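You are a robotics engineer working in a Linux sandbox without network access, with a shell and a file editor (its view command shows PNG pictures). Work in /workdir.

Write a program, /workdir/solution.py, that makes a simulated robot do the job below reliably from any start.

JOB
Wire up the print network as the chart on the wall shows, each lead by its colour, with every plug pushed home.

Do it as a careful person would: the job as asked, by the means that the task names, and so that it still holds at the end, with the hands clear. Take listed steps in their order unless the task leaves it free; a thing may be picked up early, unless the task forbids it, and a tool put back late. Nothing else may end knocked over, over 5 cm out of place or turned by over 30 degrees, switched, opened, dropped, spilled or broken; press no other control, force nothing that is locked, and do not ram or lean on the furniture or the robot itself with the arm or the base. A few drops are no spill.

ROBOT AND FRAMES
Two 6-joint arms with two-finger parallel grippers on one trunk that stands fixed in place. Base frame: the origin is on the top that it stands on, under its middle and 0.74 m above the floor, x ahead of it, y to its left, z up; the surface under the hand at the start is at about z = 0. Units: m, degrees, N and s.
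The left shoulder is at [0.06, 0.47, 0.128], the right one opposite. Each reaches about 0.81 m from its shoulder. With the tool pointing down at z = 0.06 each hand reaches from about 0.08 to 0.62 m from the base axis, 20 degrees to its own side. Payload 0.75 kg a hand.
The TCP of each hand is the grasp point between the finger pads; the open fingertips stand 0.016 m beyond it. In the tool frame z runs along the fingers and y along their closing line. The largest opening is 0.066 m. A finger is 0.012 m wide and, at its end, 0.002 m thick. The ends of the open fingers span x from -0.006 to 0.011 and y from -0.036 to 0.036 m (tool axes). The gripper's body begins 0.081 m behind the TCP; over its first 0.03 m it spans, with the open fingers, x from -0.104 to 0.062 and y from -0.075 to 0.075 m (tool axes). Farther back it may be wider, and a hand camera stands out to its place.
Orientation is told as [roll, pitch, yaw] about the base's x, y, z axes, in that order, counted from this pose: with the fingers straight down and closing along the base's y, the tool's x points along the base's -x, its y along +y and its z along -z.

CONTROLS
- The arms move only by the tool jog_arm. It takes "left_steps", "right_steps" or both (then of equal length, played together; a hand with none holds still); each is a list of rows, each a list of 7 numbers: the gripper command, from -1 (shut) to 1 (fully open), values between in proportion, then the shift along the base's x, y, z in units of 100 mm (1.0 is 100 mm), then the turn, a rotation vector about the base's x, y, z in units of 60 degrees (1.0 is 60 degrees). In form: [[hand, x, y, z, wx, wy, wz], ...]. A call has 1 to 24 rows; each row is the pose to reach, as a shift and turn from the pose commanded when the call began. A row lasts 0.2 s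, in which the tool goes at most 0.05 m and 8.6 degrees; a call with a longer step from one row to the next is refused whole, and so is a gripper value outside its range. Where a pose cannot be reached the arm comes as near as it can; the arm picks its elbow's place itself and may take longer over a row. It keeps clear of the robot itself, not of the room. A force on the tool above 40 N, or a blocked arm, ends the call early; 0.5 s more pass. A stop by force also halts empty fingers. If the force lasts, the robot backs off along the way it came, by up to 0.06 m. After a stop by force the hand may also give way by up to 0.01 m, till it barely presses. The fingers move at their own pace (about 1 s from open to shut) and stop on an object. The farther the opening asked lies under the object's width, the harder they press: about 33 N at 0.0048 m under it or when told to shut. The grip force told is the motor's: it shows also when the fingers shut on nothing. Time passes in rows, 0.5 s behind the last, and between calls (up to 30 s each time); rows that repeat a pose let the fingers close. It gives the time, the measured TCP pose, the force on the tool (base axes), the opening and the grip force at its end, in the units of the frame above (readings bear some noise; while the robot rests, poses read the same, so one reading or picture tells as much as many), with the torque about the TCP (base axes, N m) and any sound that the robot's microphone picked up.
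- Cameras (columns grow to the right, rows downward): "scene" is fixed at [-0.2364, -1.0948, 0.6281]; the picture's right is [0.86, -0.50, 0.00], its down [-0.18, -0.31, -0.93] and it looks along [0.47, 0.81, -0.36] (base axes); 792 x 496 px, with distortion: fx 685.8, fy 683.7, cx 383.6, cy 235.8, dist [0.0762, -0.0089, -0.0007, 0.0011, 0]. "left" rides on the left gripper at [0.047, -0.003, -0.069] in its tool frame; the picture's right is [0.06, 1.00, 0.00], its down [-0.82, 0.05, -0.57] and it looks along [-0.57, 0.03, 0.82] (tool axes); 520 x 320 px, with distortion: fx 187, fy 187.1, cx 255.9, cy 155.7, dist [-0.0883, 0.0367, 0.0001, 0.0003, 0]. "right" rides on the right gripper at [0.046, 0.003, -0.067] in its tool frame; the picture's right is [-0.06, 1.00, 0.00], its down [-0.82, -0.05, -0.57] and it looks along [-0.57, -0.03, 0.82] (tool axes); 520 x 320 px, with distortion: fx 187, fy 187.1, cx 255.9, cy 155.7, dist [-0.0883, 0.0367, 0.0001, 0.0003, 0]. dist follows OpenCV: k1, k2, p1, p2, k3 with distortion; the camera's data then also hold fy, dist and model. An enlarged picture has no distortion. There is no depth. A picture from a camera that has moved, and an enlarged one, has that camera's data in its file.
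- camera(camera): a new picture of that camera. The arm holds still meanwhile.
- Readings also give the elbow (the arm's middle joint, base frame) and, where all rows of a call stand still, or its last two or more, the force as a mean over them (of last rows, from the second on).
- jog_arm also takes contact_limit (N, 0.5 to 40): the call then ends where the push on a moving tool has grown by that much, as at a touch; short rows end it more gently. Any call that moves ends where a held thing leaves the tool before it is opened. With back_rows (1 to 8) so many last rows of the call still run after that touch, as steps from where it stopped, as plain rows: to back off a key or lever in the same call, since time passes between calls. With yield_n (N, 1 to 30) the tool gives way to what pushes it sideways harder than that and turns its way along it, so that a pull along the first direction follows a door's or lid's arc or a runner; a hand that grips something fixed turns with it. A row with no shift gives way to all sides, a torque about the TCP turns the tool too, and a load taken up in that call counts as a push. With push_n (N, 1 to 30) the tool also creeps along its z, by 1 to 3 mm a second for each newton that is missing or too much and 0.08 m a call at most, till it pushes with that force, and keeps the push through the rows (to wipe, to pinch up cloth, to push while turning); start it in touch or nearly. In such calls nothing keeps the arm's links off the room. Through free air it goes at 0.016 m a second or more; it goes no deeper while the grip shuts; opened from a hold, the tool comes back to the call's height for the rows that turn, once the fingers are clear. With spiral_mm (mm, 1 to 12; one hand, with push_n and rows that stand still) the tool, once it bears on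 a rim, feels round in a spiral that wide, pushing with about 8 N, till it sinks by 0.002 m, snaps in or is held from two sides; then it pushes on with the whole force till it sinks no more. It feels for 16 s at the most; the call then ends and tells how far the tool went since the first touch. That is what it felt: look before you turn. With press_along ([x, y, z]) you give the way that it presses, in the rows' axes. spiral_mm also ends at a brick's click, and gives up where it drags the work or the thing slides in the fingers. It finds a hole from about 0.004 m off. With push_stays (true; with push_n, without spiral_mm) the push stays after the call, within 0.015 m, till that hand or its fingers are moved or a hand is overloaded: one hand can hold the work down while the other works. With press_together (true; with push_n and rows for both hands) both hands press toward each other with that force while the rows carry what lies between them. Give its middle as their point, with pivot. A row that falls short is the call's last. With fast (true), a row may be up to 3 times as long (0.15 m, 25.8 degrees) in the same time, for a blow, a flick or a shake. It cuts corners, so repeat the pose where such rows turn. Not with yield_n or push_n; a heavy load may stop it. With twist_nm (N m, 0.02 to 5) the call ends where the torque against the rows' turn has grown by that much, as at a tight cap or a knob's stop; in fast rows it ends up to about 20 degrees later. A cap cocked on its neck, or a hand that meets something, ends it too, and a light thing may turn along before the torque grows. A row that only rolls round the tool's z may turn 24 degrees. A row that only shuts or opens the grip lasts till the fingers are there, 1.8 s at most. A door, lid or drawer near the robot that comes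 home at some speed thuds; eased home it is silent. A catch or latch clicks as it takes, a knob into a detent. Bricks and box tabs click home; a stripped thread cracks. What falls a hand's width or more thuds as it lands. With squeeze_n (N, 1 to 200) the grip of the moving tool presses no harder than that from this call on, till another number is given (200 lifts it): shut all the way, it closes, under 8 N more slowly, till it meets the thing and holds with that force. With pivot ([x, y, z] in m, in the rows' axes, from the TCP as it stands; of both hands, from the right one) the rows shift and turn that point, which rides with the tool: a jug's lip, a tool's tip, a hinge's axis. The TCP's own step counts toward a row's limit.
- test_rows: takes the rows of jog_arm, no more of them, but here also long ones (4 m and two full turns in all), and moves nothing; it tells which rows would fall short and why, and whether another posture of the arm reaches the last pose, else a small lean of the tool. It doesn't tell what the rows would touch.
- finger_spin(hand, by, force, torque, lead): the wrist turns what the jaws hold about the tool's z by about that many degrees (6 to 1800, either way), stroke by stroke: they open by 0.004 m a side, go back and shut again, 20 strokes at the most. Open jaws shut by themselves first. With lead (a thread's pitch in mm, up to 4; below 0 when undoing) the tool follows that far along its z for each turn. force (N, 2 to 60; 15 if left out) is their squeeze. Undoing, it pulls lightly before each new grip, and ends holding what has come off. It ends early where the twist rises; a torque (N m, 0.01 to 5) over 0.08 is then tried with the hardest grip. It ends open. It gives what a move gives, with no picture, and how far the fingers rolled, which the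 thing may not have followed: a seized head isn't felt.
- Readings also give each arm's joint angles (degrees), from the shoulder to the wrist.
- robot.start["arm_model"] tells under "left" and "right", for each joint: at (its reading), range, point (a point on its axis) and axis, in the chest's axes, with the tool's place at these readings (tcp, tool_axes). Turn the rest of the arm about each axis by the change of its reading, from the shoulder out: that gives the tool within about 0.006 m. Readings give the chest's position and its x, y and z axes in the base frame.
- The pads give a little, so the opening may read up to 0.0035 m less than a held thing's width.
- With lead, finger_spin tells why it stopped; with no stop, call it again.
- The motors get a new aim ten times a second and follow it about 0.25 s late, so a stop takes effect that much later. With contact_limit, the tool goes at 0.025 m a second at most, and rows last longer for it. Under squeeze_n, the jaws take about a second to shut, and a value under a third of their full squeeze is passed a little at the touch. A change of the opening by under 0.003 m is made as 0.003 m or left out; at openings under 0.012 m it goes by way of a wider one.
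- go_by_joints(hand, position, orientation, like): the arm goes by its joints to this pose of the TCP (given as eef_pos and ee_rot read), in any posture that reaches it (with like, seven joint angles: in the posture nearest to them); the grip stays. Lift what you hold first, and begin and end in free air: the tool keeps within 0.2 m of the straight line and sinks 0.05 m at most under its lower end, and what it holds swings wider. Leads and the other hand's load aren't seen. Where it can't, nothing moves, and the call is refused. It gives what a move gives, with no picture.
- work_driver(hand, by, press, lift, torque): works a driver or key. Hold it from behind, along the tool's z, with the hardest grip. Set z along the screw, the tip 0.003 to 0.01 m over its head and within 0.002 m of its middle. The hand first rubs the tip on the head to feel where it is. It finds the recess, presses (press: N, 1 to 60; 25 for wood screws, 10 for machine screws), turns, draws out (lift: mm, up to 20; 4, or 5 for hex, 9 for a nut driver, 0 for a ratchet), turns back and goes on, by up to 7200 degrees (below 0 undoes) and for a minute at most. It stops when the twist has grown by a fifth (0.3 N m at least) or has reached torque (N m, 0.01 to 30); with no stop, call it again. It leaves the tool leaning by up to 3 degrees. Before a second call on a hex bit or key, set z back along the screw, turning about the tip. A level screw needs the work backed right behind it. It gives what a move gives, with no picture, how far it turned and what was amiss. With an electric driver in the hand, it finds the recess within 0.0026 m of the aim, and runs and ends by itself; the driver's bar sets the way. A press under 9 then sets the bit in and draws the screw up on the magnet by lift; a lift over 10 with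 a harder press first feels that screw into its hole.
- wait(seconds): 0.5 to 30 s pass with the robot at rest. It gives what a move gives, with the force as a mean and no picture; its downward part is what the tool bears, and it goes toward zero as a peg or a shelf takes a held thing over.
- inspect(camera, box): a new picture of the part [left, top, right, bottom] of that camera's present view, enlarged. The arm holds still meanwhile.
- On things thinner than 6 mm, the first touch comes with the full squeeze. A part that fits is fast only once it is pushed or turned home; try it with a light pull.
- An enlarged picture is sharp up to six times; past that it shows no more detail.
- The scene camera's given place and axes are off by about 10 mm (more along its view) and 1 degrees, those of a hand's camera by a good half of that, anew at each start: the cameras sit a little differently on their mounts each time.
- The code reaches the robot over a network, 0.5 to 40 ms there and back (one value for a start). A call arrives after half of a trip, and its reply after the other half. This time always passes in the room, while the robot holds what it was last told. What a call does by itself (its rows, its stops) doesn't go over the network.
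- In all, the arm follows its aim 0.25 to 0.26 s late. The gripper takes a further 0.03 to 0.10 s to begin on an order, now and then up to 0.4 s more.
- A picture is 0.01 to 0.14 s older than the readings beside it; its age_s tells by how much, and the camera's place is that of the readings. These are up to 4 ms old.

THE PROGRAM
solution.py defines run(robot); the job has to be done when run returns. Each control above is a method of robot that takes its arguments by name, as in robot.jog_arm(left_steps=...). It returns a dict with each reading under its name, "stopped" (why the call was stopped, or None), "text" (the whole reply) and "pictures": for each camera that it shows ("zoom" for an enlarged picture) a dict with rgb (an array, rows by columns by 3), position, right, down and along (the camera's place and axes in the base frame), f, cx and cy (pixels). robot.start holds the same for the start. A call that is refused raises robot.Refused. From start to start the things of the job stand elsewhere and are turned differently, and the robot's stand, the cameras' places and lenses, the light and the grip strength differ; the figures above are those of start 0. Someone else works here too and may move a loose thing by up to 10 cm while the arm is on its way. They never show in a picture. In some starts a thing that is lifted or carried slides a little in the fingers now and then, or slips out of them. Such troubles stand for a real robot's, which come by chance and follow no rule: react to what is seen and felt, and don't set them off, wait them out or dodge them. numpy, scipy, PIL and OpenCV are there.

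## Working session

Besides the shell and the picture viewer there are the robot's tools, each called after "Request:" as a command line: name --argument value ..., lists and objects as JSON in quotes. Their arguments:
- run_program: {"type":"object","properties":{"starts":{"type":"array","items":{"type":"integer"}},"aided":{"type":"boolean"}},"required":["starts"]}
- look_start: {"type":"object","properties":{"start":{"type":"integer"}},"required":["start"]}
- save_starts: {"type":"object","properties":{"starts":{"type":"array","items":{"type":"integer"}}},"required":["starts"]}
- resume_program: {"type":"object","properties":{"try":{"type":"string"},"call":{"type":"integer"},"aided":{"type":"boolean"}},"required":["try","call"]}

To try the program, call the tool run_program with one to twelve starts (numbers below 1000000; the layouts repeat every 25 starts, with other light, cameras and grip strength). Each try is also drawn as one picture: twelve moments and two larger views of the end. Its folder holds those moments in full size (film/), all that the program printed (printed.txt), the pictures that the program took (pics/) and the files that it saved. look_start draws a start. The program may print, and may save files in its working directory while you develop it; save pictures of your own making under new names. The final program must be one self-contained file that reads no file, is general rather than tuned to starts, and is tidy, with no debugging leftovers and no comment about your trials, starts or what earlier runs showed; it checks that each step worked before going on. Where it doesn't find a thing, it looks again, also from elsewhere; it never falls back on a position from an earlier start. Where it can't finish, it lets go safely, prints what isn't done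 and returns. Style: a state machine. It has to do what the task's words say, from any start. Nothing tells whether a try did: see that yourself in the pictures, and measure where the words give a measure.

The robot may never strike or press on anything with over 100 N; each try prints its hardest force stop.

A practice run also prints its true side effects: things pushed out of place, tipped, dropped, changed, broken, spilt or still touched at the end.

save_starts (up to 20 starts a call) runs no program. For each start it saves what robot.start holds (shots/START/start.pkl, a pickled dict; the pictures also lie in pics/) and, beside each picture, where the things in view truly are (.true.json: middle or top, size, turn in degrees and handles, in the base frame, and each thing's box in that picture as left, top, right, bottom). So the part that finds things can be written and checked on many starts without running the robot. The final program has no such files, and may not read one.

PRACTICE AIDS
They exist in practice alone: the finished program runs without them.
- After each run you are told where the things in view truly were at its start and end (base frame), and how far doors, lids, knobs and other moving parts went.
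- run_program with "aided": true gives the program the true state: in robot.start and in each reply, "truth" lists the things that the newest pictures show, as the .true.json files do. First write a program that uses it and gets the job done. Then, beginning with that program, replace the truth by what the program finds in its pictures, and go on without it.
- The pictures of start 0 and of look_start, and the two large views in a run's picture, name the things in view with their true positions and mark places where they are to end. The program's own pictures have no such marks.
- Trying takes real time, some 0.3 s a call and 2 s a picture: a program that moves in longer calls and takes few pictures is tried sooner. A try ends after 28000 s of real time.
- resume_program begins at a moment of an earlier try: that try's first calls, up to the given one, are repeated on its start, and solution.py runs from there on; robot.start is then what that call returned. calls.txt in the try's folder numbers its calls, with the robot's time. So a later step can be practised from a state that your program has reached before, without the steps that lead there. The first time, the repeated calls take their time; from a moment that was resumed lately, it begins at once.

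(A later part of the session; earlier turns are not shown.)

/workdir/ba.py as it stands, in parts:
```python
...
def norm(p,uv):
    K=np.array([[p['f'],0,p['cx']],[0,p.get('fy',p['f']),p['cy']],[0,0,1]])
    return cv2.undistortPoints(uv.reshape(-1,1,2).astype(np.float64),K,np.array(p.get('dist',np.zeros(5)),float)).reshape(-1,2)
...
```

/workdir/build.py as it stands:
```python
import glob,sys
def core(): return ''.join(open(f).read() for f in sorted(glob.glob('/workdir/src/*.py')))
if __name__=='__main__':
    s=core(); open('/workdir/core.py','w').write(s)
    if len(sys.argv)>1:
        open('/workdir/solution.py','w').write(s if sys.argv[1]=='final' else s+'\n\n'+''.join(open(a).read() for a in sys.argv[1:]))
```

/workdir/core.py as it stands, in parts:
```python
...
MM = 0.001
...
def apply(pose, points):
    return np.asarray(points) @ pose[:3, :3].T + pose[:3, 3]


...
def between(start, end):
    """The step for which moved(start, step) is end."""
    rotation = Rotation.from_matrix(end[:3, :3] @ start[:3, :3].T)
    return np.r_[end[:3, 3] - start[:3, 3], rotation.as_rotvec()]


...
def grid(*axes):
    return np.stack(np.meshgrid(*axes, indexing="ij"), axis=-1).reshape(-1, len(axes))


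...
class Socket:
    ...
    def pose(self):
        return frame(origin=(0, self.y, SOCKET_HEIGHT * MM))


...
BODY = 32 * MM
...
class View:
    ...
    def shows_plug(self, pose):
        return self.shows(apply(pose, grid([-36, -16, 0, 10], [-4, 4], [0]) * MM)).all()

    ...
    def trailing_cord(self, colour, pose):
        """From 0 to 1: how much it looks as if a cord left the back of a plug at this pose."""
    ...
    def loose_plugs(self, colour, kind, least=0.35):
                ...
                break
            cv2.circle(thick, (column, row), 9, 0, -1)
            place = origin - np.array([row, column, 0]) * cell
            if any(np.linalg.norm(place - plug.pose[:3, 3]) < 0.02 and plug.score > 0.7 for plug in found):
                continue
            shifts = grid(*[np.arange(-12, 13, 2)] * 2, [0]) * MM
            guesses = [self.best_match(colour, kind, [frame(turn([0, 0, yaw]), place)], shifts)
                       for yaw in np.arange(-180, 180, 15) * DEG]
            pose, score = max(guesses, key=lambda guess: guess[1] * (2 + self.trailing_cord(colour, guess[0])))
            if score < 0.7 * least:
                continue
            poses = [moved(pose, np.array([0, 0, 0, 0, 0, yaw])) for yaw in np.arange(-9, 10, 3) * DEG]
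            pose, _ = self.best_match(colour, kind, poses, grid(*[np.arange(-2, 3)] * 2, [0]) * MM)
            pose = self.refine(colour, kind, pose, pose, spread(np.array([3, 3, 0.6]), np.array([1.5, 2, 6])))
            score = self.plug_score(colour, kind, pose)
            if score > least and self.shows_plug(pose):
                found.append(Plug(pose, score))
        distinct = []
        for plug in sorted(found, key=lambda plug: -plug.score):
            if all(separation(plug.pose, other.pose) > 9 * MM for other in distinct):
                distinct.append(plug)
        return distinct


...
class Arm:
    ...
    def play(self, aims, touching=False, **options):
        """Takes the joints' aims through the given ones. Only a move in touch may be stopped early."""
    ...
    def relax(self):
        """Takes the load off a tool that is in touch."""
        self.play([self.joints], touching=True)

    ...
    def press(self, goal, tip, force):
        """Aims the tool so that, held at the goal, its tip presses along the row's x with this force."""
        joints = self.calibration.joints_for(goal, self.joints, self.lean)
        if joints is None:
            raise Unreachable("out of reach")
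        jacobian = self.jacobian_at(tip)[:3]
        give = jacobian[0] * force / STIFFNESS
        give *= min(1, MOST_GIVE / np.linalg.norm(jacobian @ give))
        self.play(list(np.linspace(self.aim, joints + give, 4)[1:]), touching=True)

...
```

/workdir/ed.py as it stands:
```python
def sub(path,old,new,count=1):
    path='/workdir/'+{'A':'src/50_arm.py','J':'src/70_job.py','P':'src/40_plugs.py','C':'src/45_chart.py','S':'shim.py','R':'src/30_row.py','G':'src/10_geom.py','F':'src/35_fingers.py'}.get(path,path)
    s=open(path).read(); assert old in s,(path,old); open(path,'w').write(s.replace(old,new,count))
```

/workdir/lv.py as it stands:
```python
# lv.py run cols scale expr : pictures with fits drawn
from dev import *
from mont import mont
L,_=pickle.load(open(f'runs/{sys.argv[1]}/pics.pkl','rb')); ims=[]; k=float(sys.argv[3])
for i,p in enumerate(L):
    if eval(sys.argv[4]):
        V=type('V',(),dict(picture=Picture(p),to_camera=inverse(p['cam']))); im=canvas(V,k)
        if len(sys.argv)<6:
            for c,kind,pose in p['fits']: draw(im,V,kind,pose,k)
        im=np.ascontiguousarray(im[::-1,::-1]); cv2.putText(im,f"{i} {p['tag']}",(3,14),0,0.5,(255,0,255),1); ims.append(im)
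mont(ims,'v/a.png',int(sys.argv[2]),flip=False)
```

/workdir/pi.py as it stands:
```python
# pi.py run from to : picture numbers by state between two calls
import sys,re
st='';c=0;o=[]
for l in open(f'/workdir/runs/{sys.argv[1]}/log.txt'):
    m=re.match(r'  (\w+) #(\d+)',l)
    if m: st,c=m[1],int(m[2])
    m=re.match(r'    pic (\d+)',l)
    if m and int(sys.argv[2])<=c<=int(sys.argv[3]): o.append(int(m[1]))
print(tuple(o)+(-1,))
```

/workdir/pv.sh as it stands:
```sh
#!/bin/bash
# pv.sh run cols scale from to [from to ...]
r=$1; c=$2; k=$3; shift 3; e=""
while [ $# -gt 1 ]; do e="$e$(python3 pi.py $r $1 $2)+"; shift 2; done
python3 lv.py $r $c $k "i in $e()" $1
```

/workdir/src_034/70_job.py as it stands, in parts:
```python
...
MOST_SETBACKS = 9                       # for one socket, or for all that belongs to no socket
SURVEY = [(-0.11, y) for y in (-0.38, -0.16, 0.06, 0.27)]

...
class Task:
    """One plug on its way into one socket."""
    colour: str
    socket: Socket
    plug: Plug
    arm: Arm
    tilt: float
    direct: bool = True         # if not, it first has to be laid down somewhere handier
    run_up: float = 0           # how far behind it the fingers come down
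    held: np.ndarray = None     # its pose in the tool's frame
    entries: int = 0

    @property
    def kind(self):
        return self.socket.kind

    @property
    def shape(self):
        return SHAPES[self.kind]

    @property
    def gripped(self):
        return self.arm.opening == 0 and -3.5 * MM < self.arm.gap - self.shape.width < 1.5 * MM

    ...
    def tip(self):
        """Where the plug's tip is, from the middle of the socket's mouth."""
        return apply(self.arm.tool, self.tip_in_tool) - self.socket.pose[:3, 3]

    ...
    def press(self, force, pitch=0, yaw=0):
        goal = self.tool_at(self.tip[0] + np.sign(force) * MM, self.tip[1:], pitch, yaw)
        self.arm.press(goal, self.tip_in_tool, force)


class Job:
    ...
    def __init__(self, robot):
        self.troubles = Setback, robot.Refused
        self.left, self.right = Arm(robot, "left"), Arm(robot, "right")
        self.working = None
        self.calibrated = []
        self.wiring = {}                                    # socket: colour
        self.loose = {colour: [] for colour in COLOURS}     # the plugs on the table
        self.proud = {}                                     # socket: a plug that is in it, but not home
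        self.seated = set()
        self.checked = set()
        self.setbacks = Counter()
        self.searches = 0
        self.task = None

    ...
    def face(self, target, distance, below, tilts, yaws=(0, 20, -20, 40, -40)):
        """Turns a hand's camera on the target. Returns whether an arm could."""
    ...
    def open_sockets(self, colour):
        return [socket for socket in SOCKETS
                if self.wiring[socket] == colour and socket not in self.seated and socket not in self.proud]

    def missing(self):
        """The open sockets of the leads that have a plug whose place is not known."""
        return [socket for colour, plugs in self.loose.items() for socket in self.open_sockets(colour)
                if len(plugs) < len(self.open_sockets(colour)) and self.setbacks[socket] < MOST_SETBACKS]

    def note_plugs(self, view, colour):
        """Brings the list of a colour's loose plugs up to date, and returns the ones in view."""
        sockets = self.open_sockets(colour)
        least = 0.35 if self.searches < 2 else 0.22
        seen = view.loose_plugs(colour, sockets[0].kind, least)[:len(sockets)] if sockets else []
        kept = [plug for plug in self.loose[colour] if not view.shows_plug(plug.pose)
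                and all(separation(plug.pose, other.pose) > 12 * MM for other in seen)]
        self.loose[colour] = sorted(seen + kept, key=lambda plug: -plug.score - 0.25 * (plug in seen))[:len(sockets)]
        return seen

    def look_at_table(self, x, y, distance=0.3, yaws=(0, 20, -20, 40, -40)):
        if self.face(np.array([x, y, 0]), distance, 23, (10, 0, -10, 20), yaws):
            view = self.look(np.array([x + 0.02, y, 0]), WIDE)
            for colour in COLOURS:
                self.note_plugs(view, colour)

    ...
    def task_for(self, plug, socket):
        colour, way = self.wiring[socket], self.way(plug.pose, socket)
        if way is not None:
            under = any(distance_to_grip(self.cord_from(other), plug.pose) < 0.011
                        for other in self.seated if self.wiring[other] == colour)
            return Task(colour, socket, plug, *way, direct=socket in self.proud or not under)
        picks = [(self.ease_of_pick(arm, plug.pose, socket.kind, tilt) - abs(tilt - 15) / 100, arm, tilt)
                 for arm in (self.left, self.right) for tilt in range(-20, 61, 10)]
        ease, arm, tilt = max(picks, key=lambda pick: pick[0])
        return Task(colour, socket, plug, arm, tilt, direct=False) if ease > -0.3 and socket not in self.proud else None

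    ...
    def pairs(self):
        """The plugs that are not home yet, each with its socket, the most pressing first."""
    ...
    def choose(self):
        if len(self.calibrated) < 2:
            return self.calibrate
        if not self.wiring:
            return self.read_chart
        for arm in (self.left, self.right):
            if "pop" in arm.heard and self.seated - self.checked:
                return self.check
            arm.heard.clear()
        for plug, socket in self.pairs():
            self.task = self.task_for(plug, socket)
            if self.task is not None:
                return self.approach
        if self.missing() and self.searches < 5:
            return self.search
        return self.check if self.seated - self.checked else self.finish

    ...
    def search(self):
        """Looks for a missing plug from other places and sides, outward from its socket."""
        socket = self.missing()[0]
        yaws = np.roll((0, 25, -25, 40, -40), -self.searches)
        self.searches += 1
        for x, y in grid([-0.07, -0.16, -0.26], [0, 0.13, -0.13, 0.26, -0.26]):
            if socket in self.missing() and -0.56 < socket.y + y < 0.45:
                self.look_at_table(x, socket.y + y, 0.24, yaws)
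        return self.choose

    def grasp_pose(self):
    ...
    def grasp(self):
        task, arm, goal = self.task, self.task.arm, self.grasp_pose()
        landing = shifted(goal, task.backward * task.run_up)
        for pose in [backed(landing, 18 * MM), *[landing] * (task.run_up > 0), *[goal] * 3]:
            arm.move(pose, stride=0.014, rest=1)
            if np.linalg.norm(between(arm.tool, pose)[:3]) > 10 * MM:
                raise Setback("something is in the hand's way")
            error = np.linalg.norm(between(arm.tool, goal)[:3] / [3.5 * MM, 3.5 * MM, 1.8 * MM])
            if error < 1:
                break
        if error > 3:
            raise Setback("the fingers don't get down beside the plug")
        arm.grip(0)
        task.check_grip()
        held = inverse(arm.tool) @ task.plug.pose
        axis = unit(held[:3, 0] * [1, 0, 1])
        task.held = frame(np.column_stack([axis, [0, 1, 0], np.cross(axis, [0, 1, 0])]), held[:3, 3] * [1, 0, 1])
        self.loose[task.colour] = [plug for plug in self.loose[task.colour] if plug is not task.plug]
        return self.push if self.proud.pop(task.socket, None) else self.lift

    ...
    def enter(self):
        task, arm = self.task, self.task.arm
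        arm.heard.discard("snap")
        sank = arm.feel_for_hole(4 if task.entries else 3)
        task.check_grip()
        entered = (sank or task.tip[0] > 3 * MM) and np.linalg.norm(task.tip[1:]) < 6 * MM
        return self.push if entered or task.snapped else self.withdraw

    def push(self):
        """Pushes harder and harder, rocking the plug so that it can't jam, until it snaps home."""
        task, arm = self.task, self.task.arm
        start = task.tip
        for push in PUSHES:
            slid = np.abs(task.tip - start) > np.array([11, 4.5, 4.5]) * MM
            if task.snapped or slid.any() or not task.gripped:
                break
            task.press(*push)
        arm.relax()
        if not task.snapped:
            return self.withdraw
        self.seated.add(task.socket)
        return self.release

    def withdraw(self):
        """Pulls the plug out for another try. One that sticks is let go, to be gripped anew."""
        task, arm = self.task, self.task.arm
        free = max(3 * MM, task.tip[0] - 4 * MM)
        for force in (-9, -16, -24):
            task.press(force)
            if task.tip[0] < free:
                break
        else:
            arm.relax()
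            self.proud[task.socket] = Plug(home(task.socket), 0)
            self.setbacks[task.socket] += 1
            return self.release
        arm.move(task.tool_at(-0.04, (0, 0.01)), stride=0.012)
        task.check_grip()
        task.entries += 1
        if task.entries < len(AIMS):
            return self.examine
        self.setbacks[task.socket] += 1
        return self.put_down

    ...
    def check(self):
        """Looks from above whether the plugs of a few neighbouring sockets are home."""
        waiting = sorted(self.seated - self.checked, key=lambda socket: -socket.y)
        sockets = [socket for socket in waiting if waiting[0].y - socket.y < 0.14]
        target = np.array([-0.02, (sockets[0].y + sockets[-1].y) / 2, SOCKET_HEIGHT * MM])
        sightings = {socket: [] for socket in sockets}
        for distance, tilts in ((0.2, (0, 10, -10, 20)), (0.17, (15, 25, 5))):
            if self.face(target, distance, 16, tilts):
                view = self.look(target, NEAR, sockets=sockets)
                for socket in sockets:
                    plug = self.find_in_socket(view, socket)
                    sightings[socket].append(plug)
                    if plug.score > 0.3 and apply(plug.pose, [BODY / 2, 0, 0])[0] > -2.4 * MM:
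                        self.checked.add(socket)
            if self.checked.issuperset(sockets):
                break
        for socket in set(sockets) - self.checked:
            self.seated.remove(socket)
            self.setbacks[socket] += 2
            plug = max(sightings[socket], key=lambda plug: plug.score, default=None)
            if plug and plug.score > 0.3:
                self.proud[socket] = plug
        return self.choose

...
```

```bash
cd /workdir && cat > e7.py <<'E'
from ed import sub
sub('P',"""            pose, score = max(guesses, key=lambda guess: guess[1] * (2 + self.trailing_cord(colour, guess[0])))
""","""            pose, score = max(guesses, key=lambda guess: guess[1] * (2 + self.trailing_cord(colour, guess[0])
                                                                     + 0.15 * guess[0][0, 0]))
""")
sub('P',"if score > least and self.shows_plug(pose):","if score > least and pose[0, 3] < -6 * MM and self.shows_plug(pose):")
sub('A',"""its tip presses along the row's x with this force.\"\"\"""","""its tip presses along the row's x with this force.

        Returns whether the force on the tool stopped the arm.
        \"\"\"""")
sub('A',"        self.play(list(np.linspace(self.aim, joints + give, 4)[1:]), touching=True)","        return bool(self.play(list(np.linspace(self.aim, joints + give, 4)[1:]), touching=True))")
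sub('J',"        self.arm.press(goal, self.tip_in_tool, force)","        return self.arm.press(goal, self.tip_in_tool, force)")
sub('J',"""    run_up: float = 0 ""","""    latched: bool = False       # it has snapped in before and was only drawn out a little, so it won't snap again
    run_up: float = 0 """)
sub('J',"""    @property
    def snapped(self):
        return "snap" in self.arm.heard
""","""    @property
    def is_home(self):
        return "snap" in self.arm.heard or (self.latched and self.tip[0] > self.shape.nose_length - 0.5 * MM)
""")
sub('J',"return self.push if entered or task.snapped else","return self.push if entered or task.is_home else")
sub('J',"""            if task.snapped or slid.any() or not task.gripped:
                break
            task.press(*push)
        arm.relax()
        if not task.snapped:
            return self.withdraw
""","""            if task.is_home or slid.any() or not task.gripped or task.press(*push):
                break
        is_home = task.is_home
        arm.relax()
        if not (is_home or task.is_home):
            return self.withdraw
""")
sub('J',"""        free = max(3 * MM, task.tip[0] - 4 * MM)
""","""        free, task.latched = max(3 * MM, task.tip[0] - 4 * MM), False
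""")
sub('J',"""            return Task(colour, socket, plug, *way, direct=socket in self.proud or not under)
""","""            return Task(colour, socket, plug, *way, direct=socket in self.proud or not under,
                        latched=socket in self.proud and self.failed_checks[socket] in (1, 3))
""")
sub('J',"""        self.searches = 0
""","""        self.failed_checks = Counter()
        self.searches = Counter()
""")
sub('J',"""                    if plug.score > 0.3 and apply(plug.pose, [BODY / 2, 0, 0])[0] > -2.4 * MM:
""","""                    gap = -apply(plug.pose, [BODY / 2, 0, 0])[0]
                    if plug.score > 0.3 and gap < (1.9 + 0.4 * min(self.failed_checks[socket], 2)) * MM:
""")
sub('J',"""            self.setbacks[socket] += 2
""","""            self.setbacks[socket] += 1
            self.failed_checks[socket] += 1
""")
sub('J',"""        least = 0.35 if self.searches < 2 else 0.22
""","""        least = 0.35 if all(self.searches[socket] < 3 for socket in sockets) else 0.22
""")
sub('J',"""        for plug, socket in self.pairs():
            self.task = self.task_for(plug, socket)
            if self.task is not None:
                return self.approach
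        if self.missing() and self.searches < 5:
            return self.search
""","""        searches = min((self.searches[socket] for socket in self.missing()), default=MOST_SEARCHES)
        for plug, socket in self.pairs() if searches else ():
            self.task = self.task_for(plug, socket)
            if self.task is not None:
                return self.approach
        if searches < MOST_SEARCHES:
            return self.search
""")
sub('J',"""        socket = self.missing()[0]
        yaws = np.roll((0, 25, -25, 40, -40), -self.searches)
        self.searches += 1
        for x, y in grid([-0.07, -0.16, -0.26], [0, 0.13, -0.13, 0.26, -0.26]):
            if socket in self.missing() and -0.56 < socket.y + y < 0.45:
                self.look_at_table(x, socket.y + y, 0.24, yaws)
        return self.choose
""","""        socket = min(self.missing(), key=lambda socket: self.searches[socket])
        yaws = np.roll((0, 25, -25, 40, -40), -self.searches[socket])
        spots = sorted(grid([-0.07, -0.18, -0.28], [0, 0.13, -0.13, 0.26, -0.26]),
                       key=lambda spot: np.hypot(spot[0] + 0.1, spot[1]))
        for x, y in spots:
            if socket in self.missing() and -0.56 < socket.y + y < 0.45:
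                self.look_at_table(x, socket.y + y, (0.25,), yaws)
        if socket in self.missing():
            self.searches.update(self.open_sockets(self.wiring[socket]))
        return self.choose
""")
sub('J',"SURVEY = [(-0.11, y) for y in (-0.38, -0.16, 0.06, 0.27)]","MOST_SEARCHES = 5                       # in vain, for one lead\nSURVEY = [(-0.11, y) for y in (-0.38, -0.16, 0.06, 0.27)]")
sub('J',"""    def look_at_table(self, x, y, distance=0.3, yaws=(0, 20, -20, 40, -40)):
        if self.face(np.array([x, y, 0]), distance, 23, (10, 0, -10, 20), yaws):
""","""    def look_at_table(self, x, y, distances=(0.33, 0.28), yaws=(0, 20, -20, 40, -40)):
        if any(self.face(np.array([x, y, 0]), distance, 24, (10, 0, -10, 20), yaws) for distance in distances):
""")
sub('J',"""            if np.linalg.norm(between(arm.tool, pose)[:3]) > 10 * MM:
""","""            if np.linalg.norm(between(arm.tool, pose)[:3] / [11 * MM, 11 * MM, 6.5 * MM]) > 1:
""")
E
python3 e7.py; python3 build.py; python3 build.py shim.py; grep -n 'snapped\|self.searches' src/70_job.py
```

```text
56:    latched: bool = False       # it has snapped in before and was only drawn out a little, so it won't snap again
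131:        self.searches = Counter()
206:        least = 0.35 if all(self.searches[socket] < 3 for socket in sockets) else 0.22
337:        searches = min((self.searches[socket] for socket in self.missing()), default=MOST_SEARCHES)
398:        socket = min(self.missing(), key=lambda socket: self.searches[socket])
399:        yaws = np.roll((0, 25, -25, 40, -40), -self.searches[socket])
406:            self.searches.update(self.open_sockets(self.wiring[socket]))
```

```bash
cd /workdir && cat > e8.py <<'E'
from ed import sub
sub('J',"""        if socket in self.missing():
            self.searches.update(self.open_sockets(self.wiring[socket]))
        return self.choose
""","""        return self.choose
""")
sub('J',"""        spots = sorted(grid(""","""        self.searches.update(self.open_sockets(self.wiring[socket]))
        spots = sorted(grid(""")
sub('J',"self.pairs() if searches else ()","self.pairs() if searches > 1 else ()")
sub('J',"self.searches[socket] < 3 for","self.searches[socket] < 4 for")
sub('J',"MOST_SEARCHES = 5                       # in vain, for one lead","MOST_SEARCHES = 8                       # for one lead")
E
python3 e8.py; python3 build.py; python3 build.py shim.py; cat cfg.json
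```

```text
{}
```

Request:
run_program --starts '[15,16,17,18,19,20,21,22,23,24]'

```text
start 15: the program ran to its end; ended at 658 s after 399 calls; force stops 0; side effects: none; picture: runs/037_start15/film.png
truly, at the start (base frame, m): black usb lead middle [0.28, 0.286, 0.003]; black usb plug middle [0.365, 0.368, 0.006], turned -60.0 degrees; black usb plug middle [0.392, 0.321, 0.006], turned -59.0 degrees; blue network lead middle [0.198, 0.239, 0.004]; blue network plug middle [0.317, 0.256, 0.007], turned -94.0 degrees; blue network plug middle [0.312, 0.203, 0.007], turned -95.0 degrees; yellow network lead middle [0.188, 0.09, 0.003]; yellow network plug middle [0.303, 0.127, 0.007], turned -81.0 degrees; yellow network plug middle [0.306, 0.077, 0.007], turned -85.0 degrees; green network lead middle [0.191, 0.008, 0.003]; green network plug middle [0.308, -0.001, 0.007], turned -106.0 degrees; green network plug middle [0.298, -0.052, 0.007], turned -108.0 degrees; grey usb lead middle [0.245, -0.117, 0.003]; grey usb plug middle [0.363, -0.105, 0.006], turned -98.0 degrees; grey usb plug middle [0.355, -0.159, 0.006], turned -98.0 degrees; red power lead middle [0.23, -0.316, 0.003]
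truly, at the end (base frame, m): black usb lead middle [0.288, 0.347, 0.025]; black usb plug middle [0.399, 0.384, 0.047], turned -90.0 degrees; black usb plug middle [0.4, 0.311, 0.046], turned -90.0 degrees; blue network lead middle [0.297, 0.152, 0.027]; blue network plug middle [0.401, 0.251, 0.046], turned -90.0 degrees; blue network plug middle [0.401, 0.048, 0.046], turned -92.0 degrees; yellow network lead middle [0.288, 0.131, 0.022]; yellow network plug middle [0.401, 0.176, 0.046], turned -90.0 degrees; yellow network plug middle [0.401, 0.101, 0.046], turned -90.0 degrees; green network lead middle [0.287, -0.042, 0.022]; green network plug middle [0.401, -0.007, 0.045], turned -90.0 degrees; green network plug middle [0.401, -0.08, 0.045], turned -90.0 degrees; grey usb lead middle [0.289, -0.184, 0.024]; grey usb plug middle [0.399, -0.126, 0.046], turned -90.0 degrees; grey usb plug middle [0.399, -0.244, 0.046], turned -90.0 degrees; red power lead middle [0.296, -0.271, 0.026]

start 16: the program ran to its end; ended at 660 s after 418 calls; force stops 0; side effects: none; picture: runs/037_start16/film.png
truly, at the start (base frame, m): black usb lead middle [0.27, 0.281, 0.003]; black usb plug middle [0.389, 0.306, 0.006], turned -91.0 degrees; black usb plug middle [0.379, 0.251, 0.006], turned -87.0 degrees; blue network lead middle [0.19, 0.246, 0.004]; blue network plug middle [0.311, 0.289, 0.007], turned -84.0 degrees; blue network plug middle [0.299, 0.228, 0.007], turned -74.0 degrees; yellow network lead middle [0.186, 0.152, 0.003]; yellow network plug middle [0.302, 0.181, 0.007], turned -89.0 degrees; yellow network plug middle [0.304, 0.127, 0.007], turned -89.0 degrees; green network lead middle [0.187, 0.055, 0.003]; green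 network plug middle [0.3, 0.094, 0.007], turned -84.0 degrees; green network plug middle [0.306, 0.04, 0.007], turned -84.0 degrees; grey usb lead middle [0.261, -0.05, 0.003]; grey usb plug middle [0.377, -0.032, 0.006], turned -94.0 degrees; grey usb plug middle [0.373, -0.085, 0.006], turned -94.0 degrees; red power lead middle [0.199, -0.24, 0.003]
truly, at the end (base frame, m): black usb lead middle [0.288, 0.397, 0.024]; black usb plug middle [0.4, 0.434, 0.046], turned -90.0 degrees; black usb plug middle [0.399, 0.361, 0.047], turned -90.0 degrees; blue network lead middle [0.298, 0.2, 0.028]; blue network plug middle [0.401, 0.301, 0.046], turned -90.0 degrees; blue network plug middle [0.401, 0.097, 0.046], turned -90.0 degrees; yellow network lead middle [0.288, 0.18, 0.022]; yellow network plug middle [0.402, 0.226, 0.046], turned -90.0 degrees; yellow network plug middle [0.402, 0.151, 0.046], turned -90.0 degrees; green network lead middle [0.287, 0.006, 0.022]; green network plug middle [0.401, 0.043, 0.045], turned -90.0 degrees; green network plug middle [0.401, -0.03, 0.045], turned -90.0 degrees; grey usb lead middle [0.289, -0.135, 0.024]; grey usb plug middle [0.4, -0.076, 0.046], turned -90.0 degrees; grey usb plug middle [0.399, -0.194, 0.046], turned -90.0 degrees; red power lead middle [0.297, -0.221, 0.025]
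approach (COMPUTER LAN): the plug is not where it was
release (COMPUTER LAN): no straight way
grasp (COMPUTER LAN): something is in the hand's way

start 17: the program ran to its end; ended at 670 s after 417 calls; force stops 0; side effects: none; picture: runs/037_start17/film.png
truly, at the start (base frame, m): black usb lead middle [0.321, 0.329, 0.003]; black usb plug middle [0.436, 0.355, 0.006], turned -91.0 degrees; black usb plug middle [0.435, 0.301, 0.006], turned -91.0 degrees; blue network lead middle [0.285, 0.203, 0.003]; blue network plug middle [0.393, 0.254, 0.007], turned -77.0 degrees; blue network plug middle [0.405, 0.202, 0.007], turned -77.0 degrees; yellow network lead middle [0.312, 0.132, 0.003]; yellow network plug middle [0.429, 0.163, 0.007], turned -88.0 degrees; yellow network plug middle [0.43, 0.109, 0.007], turned -88.0 degrees; green network lead middle [0.244, -0.051, 0.003]; green network plug middle [0.331, 0.032, 0.007], turned -59.0 degrees; green network plug middle [0.359, -0.015, 0.007], turned -59.0 degrees; grey usb lead middle [0.265, -0.162, 0.004]; grey usb plug middle [0.356, -0.087, 0.006], turned -63.0 degrees; grey usb plug middle [0.379, -0.136, 0.006], turned -65.0 degrees; red power lead middle [0.226, -0.226, 0.003]
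truly, at the end (base frame, m): black usb lead middle [0.337, 0.348, 0.025]; black usb plug middle [0.449, 0.384, 0.046], turned -90.0 degrees; black usb plug middle [0.449, 0.311, 0.046], turned -90.0 degrees; blue network lead middle [0.348, 0.152, 0.028]; blue network plug middle [0.451, 0.251, 0.046], turned -89.0 degrees; blue network plug middle [0.451, 0.047, 0.046], turned -90.0 degrees; yellow network lead middle [0.337, 0.136, 0.021]; yellow network plug middle [0.45, 0.176, 0.045], turned -89.0 degrees; yellow network plug middle [0.451, 0.101, 0.046], turned -90.0 degrees; green network lead middle [0.337, -0.044, 0.023]; green network plug middle [0.451, -0.006, 0.045], turned -91.0 degrees; green network plug middle [0.451, -0.08, 0.046], turned -89.0 degrees; grey usb lead middle [0.339, -0.185, 0.025]; grey usb plug middle [0.449, -0.126, 0.047], turned -90.0 degrees; grey usb plug middle [0.448, -0.244, 0.047], turned -89.0 degrees; red power lead middle [0.346, -0.272, 0.026]
examine (GATEWAY LAN 1): the plug has slid too far in the fingers

start 18: the program ran to its end; ended at 627 s after 419 calls; force stops 0; side effects: none; picture: runs/037_start18/film.png
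truly, at the start (base frame, m): black usb lead middle [0.278, 0.367, 0.003]; black usb plug middle [0.396, 0.376, 0.006], turned -99.0 degrees; black usb plug middle [0.387, 0.323, 0.006], turned -99.0 degrees; blue network lead middle [0.236, 0.219, 0.004]; blue network plug middle [0.341, 0.274, 0.007], turned -74.0 degrees; blue network plug middle [0.356, 0.222, 0.008], turned -78.0 degrees; yellow network lead middle [0.315, 0.175, 0.003]; yellow network plug middle [0.435, 0.154, 0.007], turned -113.0 degrees; yellow network plug middle [0.411, 0.105, 0.007], turned -113.0 degrees; green network lead middle [0.233, -0.038, 0.004]; green network plug middle [0.337, 0.021, 0.007], turned -70.0 degrees; green network plug middle [0.351, -0.023, 0.007], turned -73.0 degrees; grey usb lead middle [0.265, -0.078, 0.003]; grey usb plug middle [0.384, -0.092, 0.006], turned -107.0 degrees; grey usb plug middle [0.362, -0.142, 0.006], turned -104.0 degrees; red power lead middle [0.323, -0.222, 0.003]
truly, at the end (base frame, m): black usb lead middle [0.337, 0.348, 0.026]; black usb plug middle [0.449, 0.384, 0.047], turned -90.0 degrees; black usb plug middle [0.449, 0.31, 0.047], turned -89.0 degrees; blue network lead middle [0.347, 0.149, 0.027]; blue network plug middle [0.452, 0.251, 0.046], turned -90.0 degrees; blue network plug middle [0.451, 0.047, 0.045], turned -91.0 degrees; yellow network lead middle [0.337, 0.139, 0.023]; yellow network plug middle [0.451, 0.176, 0.046], turned -90.0 degrees; yellow network plug middle [0.451, 0.101, 0.046], turned -91.0 degrees; green network lead middle [0.337, -0.045, 0.022]; green network plug middle [0.451, -0.007, 0.045], turned -90.0 degrees; green network plug middle [0.451, -0.08, 0.045], turned -90.0 degrees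; grey usb lead middle [0.339, -0.187, 0.025]; grey usb plug middle [0.449, -0.127, 0.047], turned -88.0 degrees; grey usb plug middle [0.449, -0.244, 0.046], turned -90.0 degrees; red power lead middle [0.346, -0.268, 0.024]

start 19: the program ran to its end; ended at 864 s after 591 calls; force stops 1, the hardest at 64 N; side effects: none; picture: runs/037_start19/film.png
truly, at the start (base frame, m): black usb lead middle [0.277, 0.376, 0.003]; black usb plug middle [0.394, 0.393, 0.006], turned -95.0 degrees; black usb plug middle [0.389, 0.339, 0.006], turned -95.0 degrees; blue network lead middle [0.264, 0.204, 0.003]; blue network plug middle [0.374, 0.251, 0.007], turned -78.0 degrees; blue network plug middle [0.383, 0.199, 0.007], turned -80.0 degrees; yellow network lead middle [0.235, 0.117, 0.003]; yellow network plug middle [0.353, 0.106, 0.007], turned -107.0 degrees; yellow network plug middle [0.345, 0.07, 0.007], turned -107.0 degrees; green network lead middle [0.273, -0.016, 0.003]; green network plug middle [0.393, -0.006, 0.007], turned -98.0 degrees; green network plug middle [0.385, -0.059, 0.007], turned -98.0 degrees; grey usb lead middle [0.276, -0.126, 0.003]; grey usb plug middle [0.391, -0.101, 0.006], turned -91.0 degrees; grey usb plug middle [0.39, -0.155, 0.006], turned -91.0 degrees; red power lead middle [0.169, -0.101, 0.004]
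truly, at the end (base frame, m): black usb lead middle [0.337, 0.349, 0.026]; black usb plug middle [0.449, 0.384, 0.047], turned -90.0 degrees; black usb plug middle [0.448, 0.311, 0.046], turned -89.0 degrees; blue network lead middle [0.347, 0.151, 0.027]; blue network plug middle [0.451, 0.251, 0.045], turned -89.0 degrees; blue network plug middle [0.451, 0.047, 0.046], turned -91.0 degrees; yellow network lead middle [0.327, 0.143, 0.016]; yellow network plug middle [0.451, 0.176, 0.046], turned -90.0 degrees; yellow network plug middle [0.424, 0.076, 0.009], turned -114.0 degrees; green network lead middle [0.337, -0.042, 0.023]; green network plug middle [0.451, -0.007, 0.045], turned -90.0 degrees; green network plug middle [0.452, -0.08, 0.046], turned -90.0 degrees; grey usb lead middle [0.375, -0.186, 0.025]; grey usb plug middle [0.449, -0.128, 0.046], turned -85.0 degrees; grey usb plug middle [0.449, -0.244, 0.046], turned -89.0 degrees; red power lead middle [0.346, -0.27, 0.024]
approach (PRINT SERVER DC IN): the plug is not where it was
grasp (MODEM OUT): something is in the hand's way
grasp (MODEM OUT): stopped in row 3 (left hand): the force on the tool passed its limit at 64 N (the readings are from after the stop); the commanded pose is now the measured one
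grasp (MODEM OUT): something is in the hand's way
grasp (MODEM OUT): something is in the hand's way
grasp (MODEM OUT): something is in the hand's way
grasp (GATEWAY WAN): the fingers don't hold the plug
grasp (GATEWAY WAN): the fingers don't hold the plug
grasp (GATEWAY WAN): the fingers don't hold the plug
grasp (GATEWAY WAN): the fingers don't hold the plug
grasp (GATEWAY WAN): the fingers don't hold the plug
grasp (GATEWAY WAN): the fingers don't hold the plug
grasp (GATEWAY WAN): the fingers don't hold the plug
grasp (MODEM OUT): something is in the hand's way
examine (MODEM OUT): the plug has slid too far in the fingers
Not done: no yellow plug is home in GATEWAY WAN.

start 20: the program ran to its end; ended at 667 s after 406 calls; force stops 0; side effects: none; picture: runs/037_start20/film.png
truly, at the start (base frame, m): black usb lead middle [0.237, 0.346, 0.003]; black usb plug middle [0.334, 0.414, 0.006], turned -69.0 degrees; black usb plug middle [0.354, 0.363, 0.006], turned -69.0 degrees; blue network lead middle [0.168, 0.222, 0.003]; blue network plug middle [0.266, 0.291, 0.007], turned -68.0 degrees; blue network plug middle [0.287, 0.241, 0.007], turned -68.0 degrees; yellow network lead middle [0.273, 0.212, 0.005]; yellow network plug middle [0.396, 0.207, 0.007], turned -126.0 degrees; yellow network plug middle [0.364, 0.164, 0.007], turned -126.0 degrees; green network lead middle [0.205, 0.055, 0.003]; green network plug middle [0.323, 0.078, 0.007], turned -92.0 degrees; green network plug middle [0.32, 0.024, 0.007], turned -92.0 degrees; grey usb lead middle [0.205, -0.027, 0.003]; grey usb plug middle [0.323, -0.031, 0.006], turned -105.0 degrees; grey usb plug middle [0.309, -0.083, 0.006], turned -105.0 degrees; red power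 lead middle [0.222, -0.229, 0.004]
truly, at the end (base frame, m): black usb lead middle [0.287, 0.396, 0.026]; black usb plug middle [0.398, 0.434, 0.047], turned -90.0 degrees; black usb plug middle [0.399, 0.361, 0.047], turned -89.0 degrees; blue network lead middle [0.298, 0.2, 0.027]; blue network plug middle [0.401, 0.301, 0.046], turned -90.0 degrees; blue network plug middle [0.401, 0.097, 0.046], turned -90.0 degrees; yellow network lead middle [0.299, 0.152, 0.024]; yellow network plug middle [0.401, 0.226, 0.047], turned -90.0 degrees; yellow network plug middle [0.401, 0.151, 0.046], turned -90.0 degrees; green network lead middle [0.287, 0.005, 0.023]; green network plug middle [0.401, 0.043, 0.045], turned -90.0 degrees; green network plug middle [0.401, -0.03, 0.046], turned -90.0 degrees; grey usb lead middle [0.288, -0.136, 0.024]; grey usb plug middle [0.399, -0.076, 0.046], turned -89.0 degrees; grey usb plug middle [0.399, -0.194, 0.046], turned -90.0 degrees; red power lead middle [0.297, -0.219, 0.022]
approach (LABEL PRINTER DC IN): the plug is not where it was

start 21: the program ran to its end; ended at 619 s after 401 calls; force stops 0; side effects: none; picture: runs/037_start21/film.png
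truly, at the start (base frame, m): black usb lead middle [0.298, 0.326, 0.003]; black usb plug middle [0.39, 0.4, 0.006], turned -65.0 degrees; black usb plug middle [0.413, 0.351, 0.006], turned -65.0 degrees; blue network lead middle [0.208, 0.24, 0.003]; blue network plug middle [0.322, 0.277, 0.007], turned -85.0 degrees; blue network plug middle [0.327, 0.223, 0.007], turned -85.0 degrees; yellow network lead middle [0.313, 0.11, 0.003]; yellow network plug middle [0.417, 0.17, 0.007], turned -73.0 degrees; yellow network plug middle [0.433, 0.118, 0.007], turned -73.0 degrees; green network lead middle [0.253, -0.024, 0.004]; green network plug middle [0.348, 0.049, 0.007], turned -65.0 degrees; green network plug middle [0.37, 0.002, 0.008], turned -65.0 degrees; grey usb lead middle [0.26, -0.033, 0.004]; grey usb plug middle [0.373, -0.067, 0.006], turned -119.0 degrees; grey usb plug middle [0.345, -0.114, 0.006], turned -119.0 degrees; red power lead middle [0.321, -0.228, 0.003]
truly, at the end (base frame, m): black usb lead middle [0.337, 0.398, 0.026]; black usb plug middle [0.448, 0.434, 0.046], turned -90.0 degrees; black usb plug middle [0.449, 0.361, 0.047], turned -90.0 degrees; blue network lead middle [0.349, 0.2, 0.024]; blue network plug middle [0.451, 0.301, 0.046], turned -90.0 degrees; blue network plug middle [0.451, 0.097, 0.046], turned -90.0 degrees; yellow network lead middle [0.341, 0.185, 0.018]; yellow network plug middle [0.451, 0.225, 0.045], turned -89.0 degrees; yellow network plug middle [0.451, 0.151, 0.046], turned -90.0 degrees; green network lead middle [0.337, 0.008, 0.023]; green network plug middle [0.451, 0.043, 0.046], turned -90.0 degrees; green network plug middle [0.451, -0.03, 0.045], turned -89.0 degrees; grey usb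 lead middle [0.339, -0.135, 0.025]; grey usb plug middle [0.449, -0.076, 0.046], turned -90.0 degrees; grey usb plug middle [0.449, -0.194, 0.047], turned -90.0 degrees; red power lead middle [0.348, -0.227, 0.029]
examine (LABEL PRINTER USB): the plug has slid too far in the fingers
grasp (GATEWAY LAN 1): the fingers don't hold the plug

start 22: the program ran to its end; ended at 674 s after 453 calls; force stops 0; side effects: none; picture: runs/037_start22/film.png
truly, at the start (base frame, m): black usb lead middle [0.288, 0.446, 0.003]; black usb plug middle [0.401, 0.414, 0.006], turned -119.0 degrees; black usb plug middle [0.375, 0.367, 0.006], turned -119.0 degrees; blue network lead middle [0.318, 0.246, 0.003]; blue network plug middle [0.438, 0.254, 0.007], turned -99.0 degrees; blue network plug middle [0.429, 0.2, 0.007], turned -100.0 degrees; yellow network lead middle [0.311, 0.049, 0.003]; yellow network plug middle [0.41, 0.117, 0.007], turned -68.0 degrees; yellow network plug middle [0.43, 0.067, 0.007], turned -69.0 degrees; green network lead middle [0.26, 0.009, 0.003]; green network plug middle [0.378, 0.009, 0.008], turned -103.0 degrees; green network plug middle [0.369, -0.041, 0.007], turned -102.0 degrees; grey usb lead middle [0.237, -0.156, 0.004]; grey usb plug middle [0.341, -0.097, 0.006], turned -76.0 degrees; grey usb plug middle [0.354, -0.152, 0.006], turned -72.0 degrees; red power lead middle [0.311, -0.191, 0.003]
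truly, at the end (base frame, m): black usb lead middle [0.337, 0.346, 0.026]; black usb plug middle [0.449, 0.384, 0.047], turned -90.0 degrees; black usb plug middle [0.449, 0.311, 0.047], turned -90.0 degrees; blue network lead middle [0.349, 0.151, 0.024]; blue network plug middle [0.451, 0.251, 0.046], turned -90.0 degrees; blue network plug middle [0.451, 0.047, 0.047], turned -90.0 degrees; yellow network lead middle [0.353, 0.097, 0.022]; yellow network plug middle [0.451, 0.176, 0.046], turned -90.0 degrees; yellow network plug middle [0.451, 0.101, 0.046], turned -90.0 degrees; green network lead middle [0.345, -0.013, 0.024]; green network plug middle [0.451, -0.006, 0.046], turned -92.0 degrees; green network plug middle [0.451, -0.079, 0.046], turned -90.0 degrees; grey usb lead middle [0.339, -0.185, 0.025]; grey usb plug middle [0.449, -0.126, 0.046], turned -90.0 degrees; grey usb plug middle [0.448, -0.243, 0.046], turned -90.0 degrees; red power lead middle [0.347, -0.271, 0.024]
grasp (GATEWAY LAN 1): something is in the hand's way
examine (GATEWAY LAN 1): the plug has slid too far in the fingers

start 23: the program ran to its end; ended at 602 s after 392 calls; force stops 0; side effects: none; picture: runs/037_start23/film.png
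truly, at the start (base frame, m): black usb lead middle [0.262, 0.36, 0.003]; black usb plug middle [0.372, 0.405, 0.006], turned -81.0 degrees; black usb plug middle [0.38, 0.351, 0.006], turned -81.0 degrees; blue network lead middle [0.282, 0.168, 0.003]; blue network plug middle [0.377, 0.241, 0.007], turned -65.0 degrees; blue network plug middle [0.4, 0.192, 0.007], turned -65.0 degrees; yellow network lead middle [0.26, 0.058, 0.003]; yellow network plug middle [0.368, 0.124, 0.007], turned -63.0 degrees; yellow network plug middle [0.372, 0.072, 0.007], turned -67.0 degrees; green network lead middle [0.289, -0.034, 0.003]; green network plug middle [0.4, 0.002, 0.007], turned -83.0 degrees; green network plug middle [0.409, -0.05, 0.007], turned -86.0 degrees; grey usb lead middle [0.249, -0.11, 0.003]; grey usb plug middle [0.364, -0.088, 0.006], turned -92.0 degrees; grey usb plug middle [0.362, -0.142, 0.006], turned -92.0 degrees; red power lead middle [0.297, -0.272, 0.005]
truly, at the end (base frame, m): black usb lead middle [0.337, 0.346, 0.026]; black usb plug middle [0.449, 0.384, 0.047], turned -90.0 degrees; black usb plug middle [0.449, 0.311, 0.047], turned -90.0 degrees; blue network lead middle [0.348, 0.15, 0.027]; blue network plug middle [0.451, 0.251, 0.046], turned -90.0 degrees; blue network plug middle [0.451, 0.047, 0.046], turned -90.0 degrees; yellow network lead middle [0.339, 0.127, 0.021]; yellow network plug middle [0.451, 0.176, 0.045], turned -90.0 degrees; yellow network plug middle [0.451, 0.101, 0.046], turned -90.0 degrees; green network lead middle [0.337, -0.046, 0.023]; green network plug middle [0.451, -0.007, 0.045], turned -90.0 degrees; green network plug middle [0.451, -0.08, 0.046], turned -90.0 degrees; grey usb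 lead middle [0.339, -0.187, 0.026]; grey usb plug middle [0.449, -0.126, 0.047], turned -89.0 degrees; grey usb plug middle [0.449, -0.244, 0.047], turned -90.0 degrees; red power lead middle [0.347, -0.269, 0.026]

start 24: the program ran to its end; ended at 634 s after 391 calls; force stops 0; side effects: none; picture: runs/037_start24/film.png
truly, at the start (base frame, m): black usb lead middle [0.295, 0.316, 0.003]; black usb plug middle [0.388, 0.389, 0.006], turned -65.0 degrees; black usb plug middle [0.411, 0.34, 0.006], turned -65.0 degrees; blue network lead middle [0.228, 0.231, 0.003]; blue network plug middle [0.34, 0.272, 0.007], turned -83.0 degrees; blue network plug middle [0.347, 0.219, 0.007], turned -83.0 degrees; yellow network lead middle [0.283, 0.111, 0.003]; yellow network plug middle [0.396, 0.153, 0.007], turned -83.0 degrees; yellow network plug middle [0.402, 0.099, 0.007], turned -83.0 degrees; green network lead middle [0.313, -0.057, 0.004]; green network plug middle [0.404, 0.019, 0.007], turned -61.0 degrees; green network plug middle [0.427, -0.02, 0.007], turned -62.0 degrees; grey usb lead middle [0.318, -0.106, 0.003]; grey usb plug middle [0.43, -0.072, 0.006], turned -88.0 degrees; grey usb plug middle [0.435, -0.126, 0.006], turned -85.0 degrees; red power lead middle [0.243, -0.219, 0.004]
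truly, at the end (base frame, m): black usb lead middle [0.337, 0.349, 0.026]; black usb plug middle [0.449, 0.384, 0.047], turned -90.0 degrees; black usb plug middle [0.448, 0.311, 0.046], turned -90.0 degrees; blue network lead middle [0.348, 0.15, 0.026]; blue network plug middle [0.451, 0.251, 0.046], turned -90.0 degrees; blue network plug middle [0.451, 0.047, 0.046], turned -90.0 degrees; yellow network lead middle [0.342, 0.139, 0.017]; yellow network plug middle [0.451, 0.176, 0.045], turned -89.0 degrees; yellow network plug middle [0.451, 0.101, 0.045], turned -90.0 degrees; green network lead middle [0.345, -0.074, 0.023]; green network plug middle [0.451, -0.007, 0.045], turned -90.0 degrees; green network plug middle [0.451, -0.08, 0.046], turned -90.0 degrees; grey usb lead middle [0.34, -0.171, 0.025]; grey usb plug middle [0.45, -0.126, 0.046], turned -90.0 degrees; grey usb plug middle [0.449, -0.243, 0.046], turned -92.0 degrees; red power lead middle [0.347, -0.271, 0.026]
approach (PRINT SERVER LAN): the plug is not where it was
```

```bash
cd /workdir && python3 sm.py 037 | cut -c1-420
```

```text
### 037_start15 ['END 658.0 399 seated 14 checked 14']
  SEARCH #184
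  check 14 
### 037_start16 ['END 660.0 418 seated 14 checked 14']
#82 blue COMPUTER LAN left 30 (-117,201,7;-8) 0.95 !!approach: the plug is not where it was !!release None Unreachable no straight way
  SEARCH #86
#90 blue COMPUTER LAN left 40 (-163,310,7;50) 0.98 !!grasp: something is in the hand's way
  check 14 
### 037_start17 ['END 669.9 417 seated 14 checked 14']
  SEARCH #60
#270 blue GATEWAY LAN 1 left 30 (-62,154,7;10) 0.99 h(3.3,-11.2,-4.|0.90) at(-1.2,0.5,1.) E:sank(4.,-1.7,-3.) push2->(5.,-0.8,3.2) WITHDRAW#293 h(0.8,-14.8,31.2|1.00) !!examine: the plug has slid too far in the fingers PUT_DOWN#297
  SEARCH #303
  check 14 
### 037_start18 ['END 627.1 419 seated 14 checked 14']
#155 blue GATEWAY LAN 1 left 30 (-112,172,7;20) 0.98 h(3.4,-9.4,-4.|0.84) at(-2.3,1.,1.1) E:none(-0.4,-2.7,-0.3) WITHDRAW#175 h(2.8,-9.8,-4.6|0.88) at(-2.4,0.7,1.7) E:sank(6.4,-0.,0.2) push4->(11.6,0.,0.8)
#385 blue COMPUTER LAN left 30 (-18,205,46;1) 0.97 push12->(15.6,-0.5,2.2)
  check 20 COMPUTER USB:1°/0.2/0.52 COMPUTER LAN:1°/2.2/0.97
### 037_start19 ['END 863.6 591 seated 13 checked 13']
  SEARCH #36
#259 red PRINT SERVER DC IN right 30 (-183,-127,8;-0) 0.95 !!approach: the plug is not where it was
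#363 yellow MODEM OUT left 30 (-36,72,7;-14) 0.93 !!grasp: something is in the hand's way
  SEARCH #372
#374 yellow MODEM OUT left 30 INDIRECT (-31,63,7;-16) 0.94 << heard: pop stopped in row 3 (left hand): the force on the tool passed its limit at 64 N (>> !!grasp: stopped in row 3 (left hand): the force on the tool passed its limit at 64 N (the readings are from after the sto
#414 yellow MODEM OUT left 40 INDIRECT (-33,64,9;-17) 1.00 RU24 !!grasp: something is in the hand's way
#422 yellow MODEM OUT left 25 INDIRECT (-33,58,8;-16) 1.00 RU12 !!grasp: something is in the hand's way
#430 yellow MODEM OUT left 30 INDIRECT (-33,58,9;-16) 1.00 RU12 << heard: pop>> !!grasp: something is in the hand's way
#453 yellow GATEWAY WAN left 40 (-26,49,45;11) 0.65 !!grasp: the fingers don't hold the plug
#464 yellow GATEWAY WAN left 25 (-26,49,45;11) 0.65 !!grasp: the fingers don't hold the plug
  SEARCH #475
#477 yellow GATEWAY WAN left 30 (-26,49,45;11) 0.65 !!grasp: the fingers don't hold the plug
#487 yellow GATEWAY WAN left 30 (-26,49,45;11) 0.65 !!grasp: the fingers don't hold the plug
#497 yellow GATEWAY WAN left 40 (-26,49,45;11) 0.65 !!grasp: the fingers don't hold the plug
#507 yellow GATEWAY WAN left 25 (-26,49,45;11) 0.65 !!grasp: the fingers don't hold the plug
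#517 yellow GATEWAY WAN left 30 (-26,49,45;11) 0.65 !!grasp: the fingers don't hold the plug
#528 yellow MODEM OUT left 30 (-30,68,7;-12) 0.85 RU36 !!grasp: something is in the hand's way
#538 yellow MODEM OUT left 40 (-29,66,7;-12) 0.94 RU24 h(-3.4,-10.4,1.1|1.00) !!examine: the plug has slid too far in the fingers PUT_DOWN#550
  check 45 GATEWAY WAN:18°/3.2/0.51 GATEWAY WAN:17°/2.9/0.53 GATEWAY LAN 1:-0°/1.1/0.54 GATEWAY WAN:10°/10.5/0.65 GATEWAY WAN:11°/10.6/0.65
### 037_start20 ['END 666.7 406 seated 14 checked 14']
  SEARCH #37
#248 orange LABEL PRINTER DC IN right 35 (-14,-379,7;-19) 0.95 !!approach: the plug is not where it was
  SEARCH #301
#303 grey PRINT SERVER USB right 30 (-90,-133,5;41) 0.84 h(2.8,-13.9,-0.|1.00) at(-1.5,-0.6,1.) E:none(2.9,0.9,2.4) WITHDRAW#323 h(2.5,-14.,5.1|0.96) at(-1.3,-0.3,1.1) E:sank(3.1,0.5,0.1) push2->(7.2,-0.2,0.2)
  check 14 
### 037_start21 ['END 619.5 401 seated 14 checked 14']
#269 grey LABEL PRINTER USB right 30 (-95,-251,6;-37) 0.59 RU24 h(16.1,-13.3,1.5|0.62) !!examine: the plug has slid too far in the fingers PUT_DOWN#280
#331 blue GATEWAY LAN 1 left 25 (-117,100,7;-46) 0.99 RU24 !!grasp: the fingers don't hold the plug
  check 14 
### 037_start22 ['END 673.6 453 seated 14 checked 14']
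#36 orange POWER DC B right 30 (-89,-439,7;-9) 0.96 h(2.9,-11.8,0.2|0.90) at(-1.9,0.2,1.4) E:sank(5.9,0.1,-1.2) push8->(16.6,0.3,1.2)
  SEARCH #252
#346 blue GATEWAY LAN 1 left 30 (-45,149,7;-1) 0.98 !!grasp: something is in the hand's way
#355 blue GATEWAY LAN 1 left 30 (-42,147,7;-4) 0.98 h(13.1,-9.8,-6.9|0.78) !!examine: the plug has slid too far in the fingers PUT_DOWN#367
#404 yellow MODEM OUT left 30 (-25,125,45;8) 1.00 push12->(12.4,-0.6,4.4) WITHDRAW#423 << heard: pop>> h(3.1,-13.1,-0.5|1.00) at(-2.6,0.7,2.) E:sank(7.8,-0.2,1.5) push1->(12.3,-0.2,1.8)
  check 23 MODEM OUT:8°/8.4/1.00 MODEM OUT:8°/9.3/1.00
### 037_start23 ['END 602.2 392 seated 14 checked 14']
#324 blue GATEWAY LAN 1 left 30 (-67,148,7;6) 0.98 h(4.,-10.7,-7.1|0.86) at(-1.,1.8,1.1) E:sank(5.,-1.4,4.2) push8->(13.2,-0.7,4.2)
  check 14 LABEL PRINTER DC IN:-1°/-1.8/0.90
### 037_start24 ['END 633.7 391 seated 14 checked 14']
#319 green PRINT SERVER LAN right 30 (-45,-73,7;39) 1.00 !!approach: the plug is not where it was
  check 14 
```

```bash
cd /workdir && grep -E '^==' runs/037_start19/log.txt | cut -c1-90 | head -15; ./pv.sh 037_start19 4 0.6 335 380 414 425 449 464 nofits
```

```text
== blue COMPUTER LAN left 30  [-94.4 204.5   7.1   0.6  -0.7  12.2] 0.98
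== green GATEWAY LAN 2 left 30  [-75.8 -52.6   6.8  -1.2   0.5  -8.7] 0.97
== orange LABEL PRINTER DC IN right 30  [-148.2 -340.3    7.5    0.5   -1.6   -6.3] 0.95
== orange POWER DC B right 30  [-103.8 -441.8    7.2    0.3   -1.   -42. ] 0.98
== black DISK USB left 20  [-72.  345.2   5.7   0.6   0.7  -5.4] 0.97
== black COMPUTER USB left 30  [-77.8 291.2   6.   -0.6   0.2  -2.4] 0.92
== grey LABEL PRINTER USB right 30  [ -76.4 -202.3    5.9    0.2    0.8   -2.2] 0.83
== red POWER DC A right 30  [-183.3 -180.5    7.8   -0.2   -0.9   -2.7] 1.00
== grey PRINT SERVER USB right 30  [ -74.3 -150.2    5.9    0.6    0.    37. ] 0.78
== red PRINT SERVER DC IN right 30  [-183.3 -126.8    7.8   -0.1   -0.8   -0.3] 0.95
== red PRINT SERVER DC IN right 30  [-204.2 -204.2    7.3   -0.5    1.4   88.3] 0.97
== green PRINT SERVER LAN right 30  [ -81.1 -108.7    7.1   -1.7   -0.4   -8. ] 0.99
== yellow GATEWAY WAN left 30  [-123.6   22.2    7.4   -0.7    1.   -16.8] 0.95
== blue GATEWAY LAN 1 left 30  [-55.3 130.9   7.    0.7   0.1 -23.2] 0.98
== yellow MODEM OUT left 30  [-35.6  72.1   7.    0.3  -0.2 -14.2] 0.93
```

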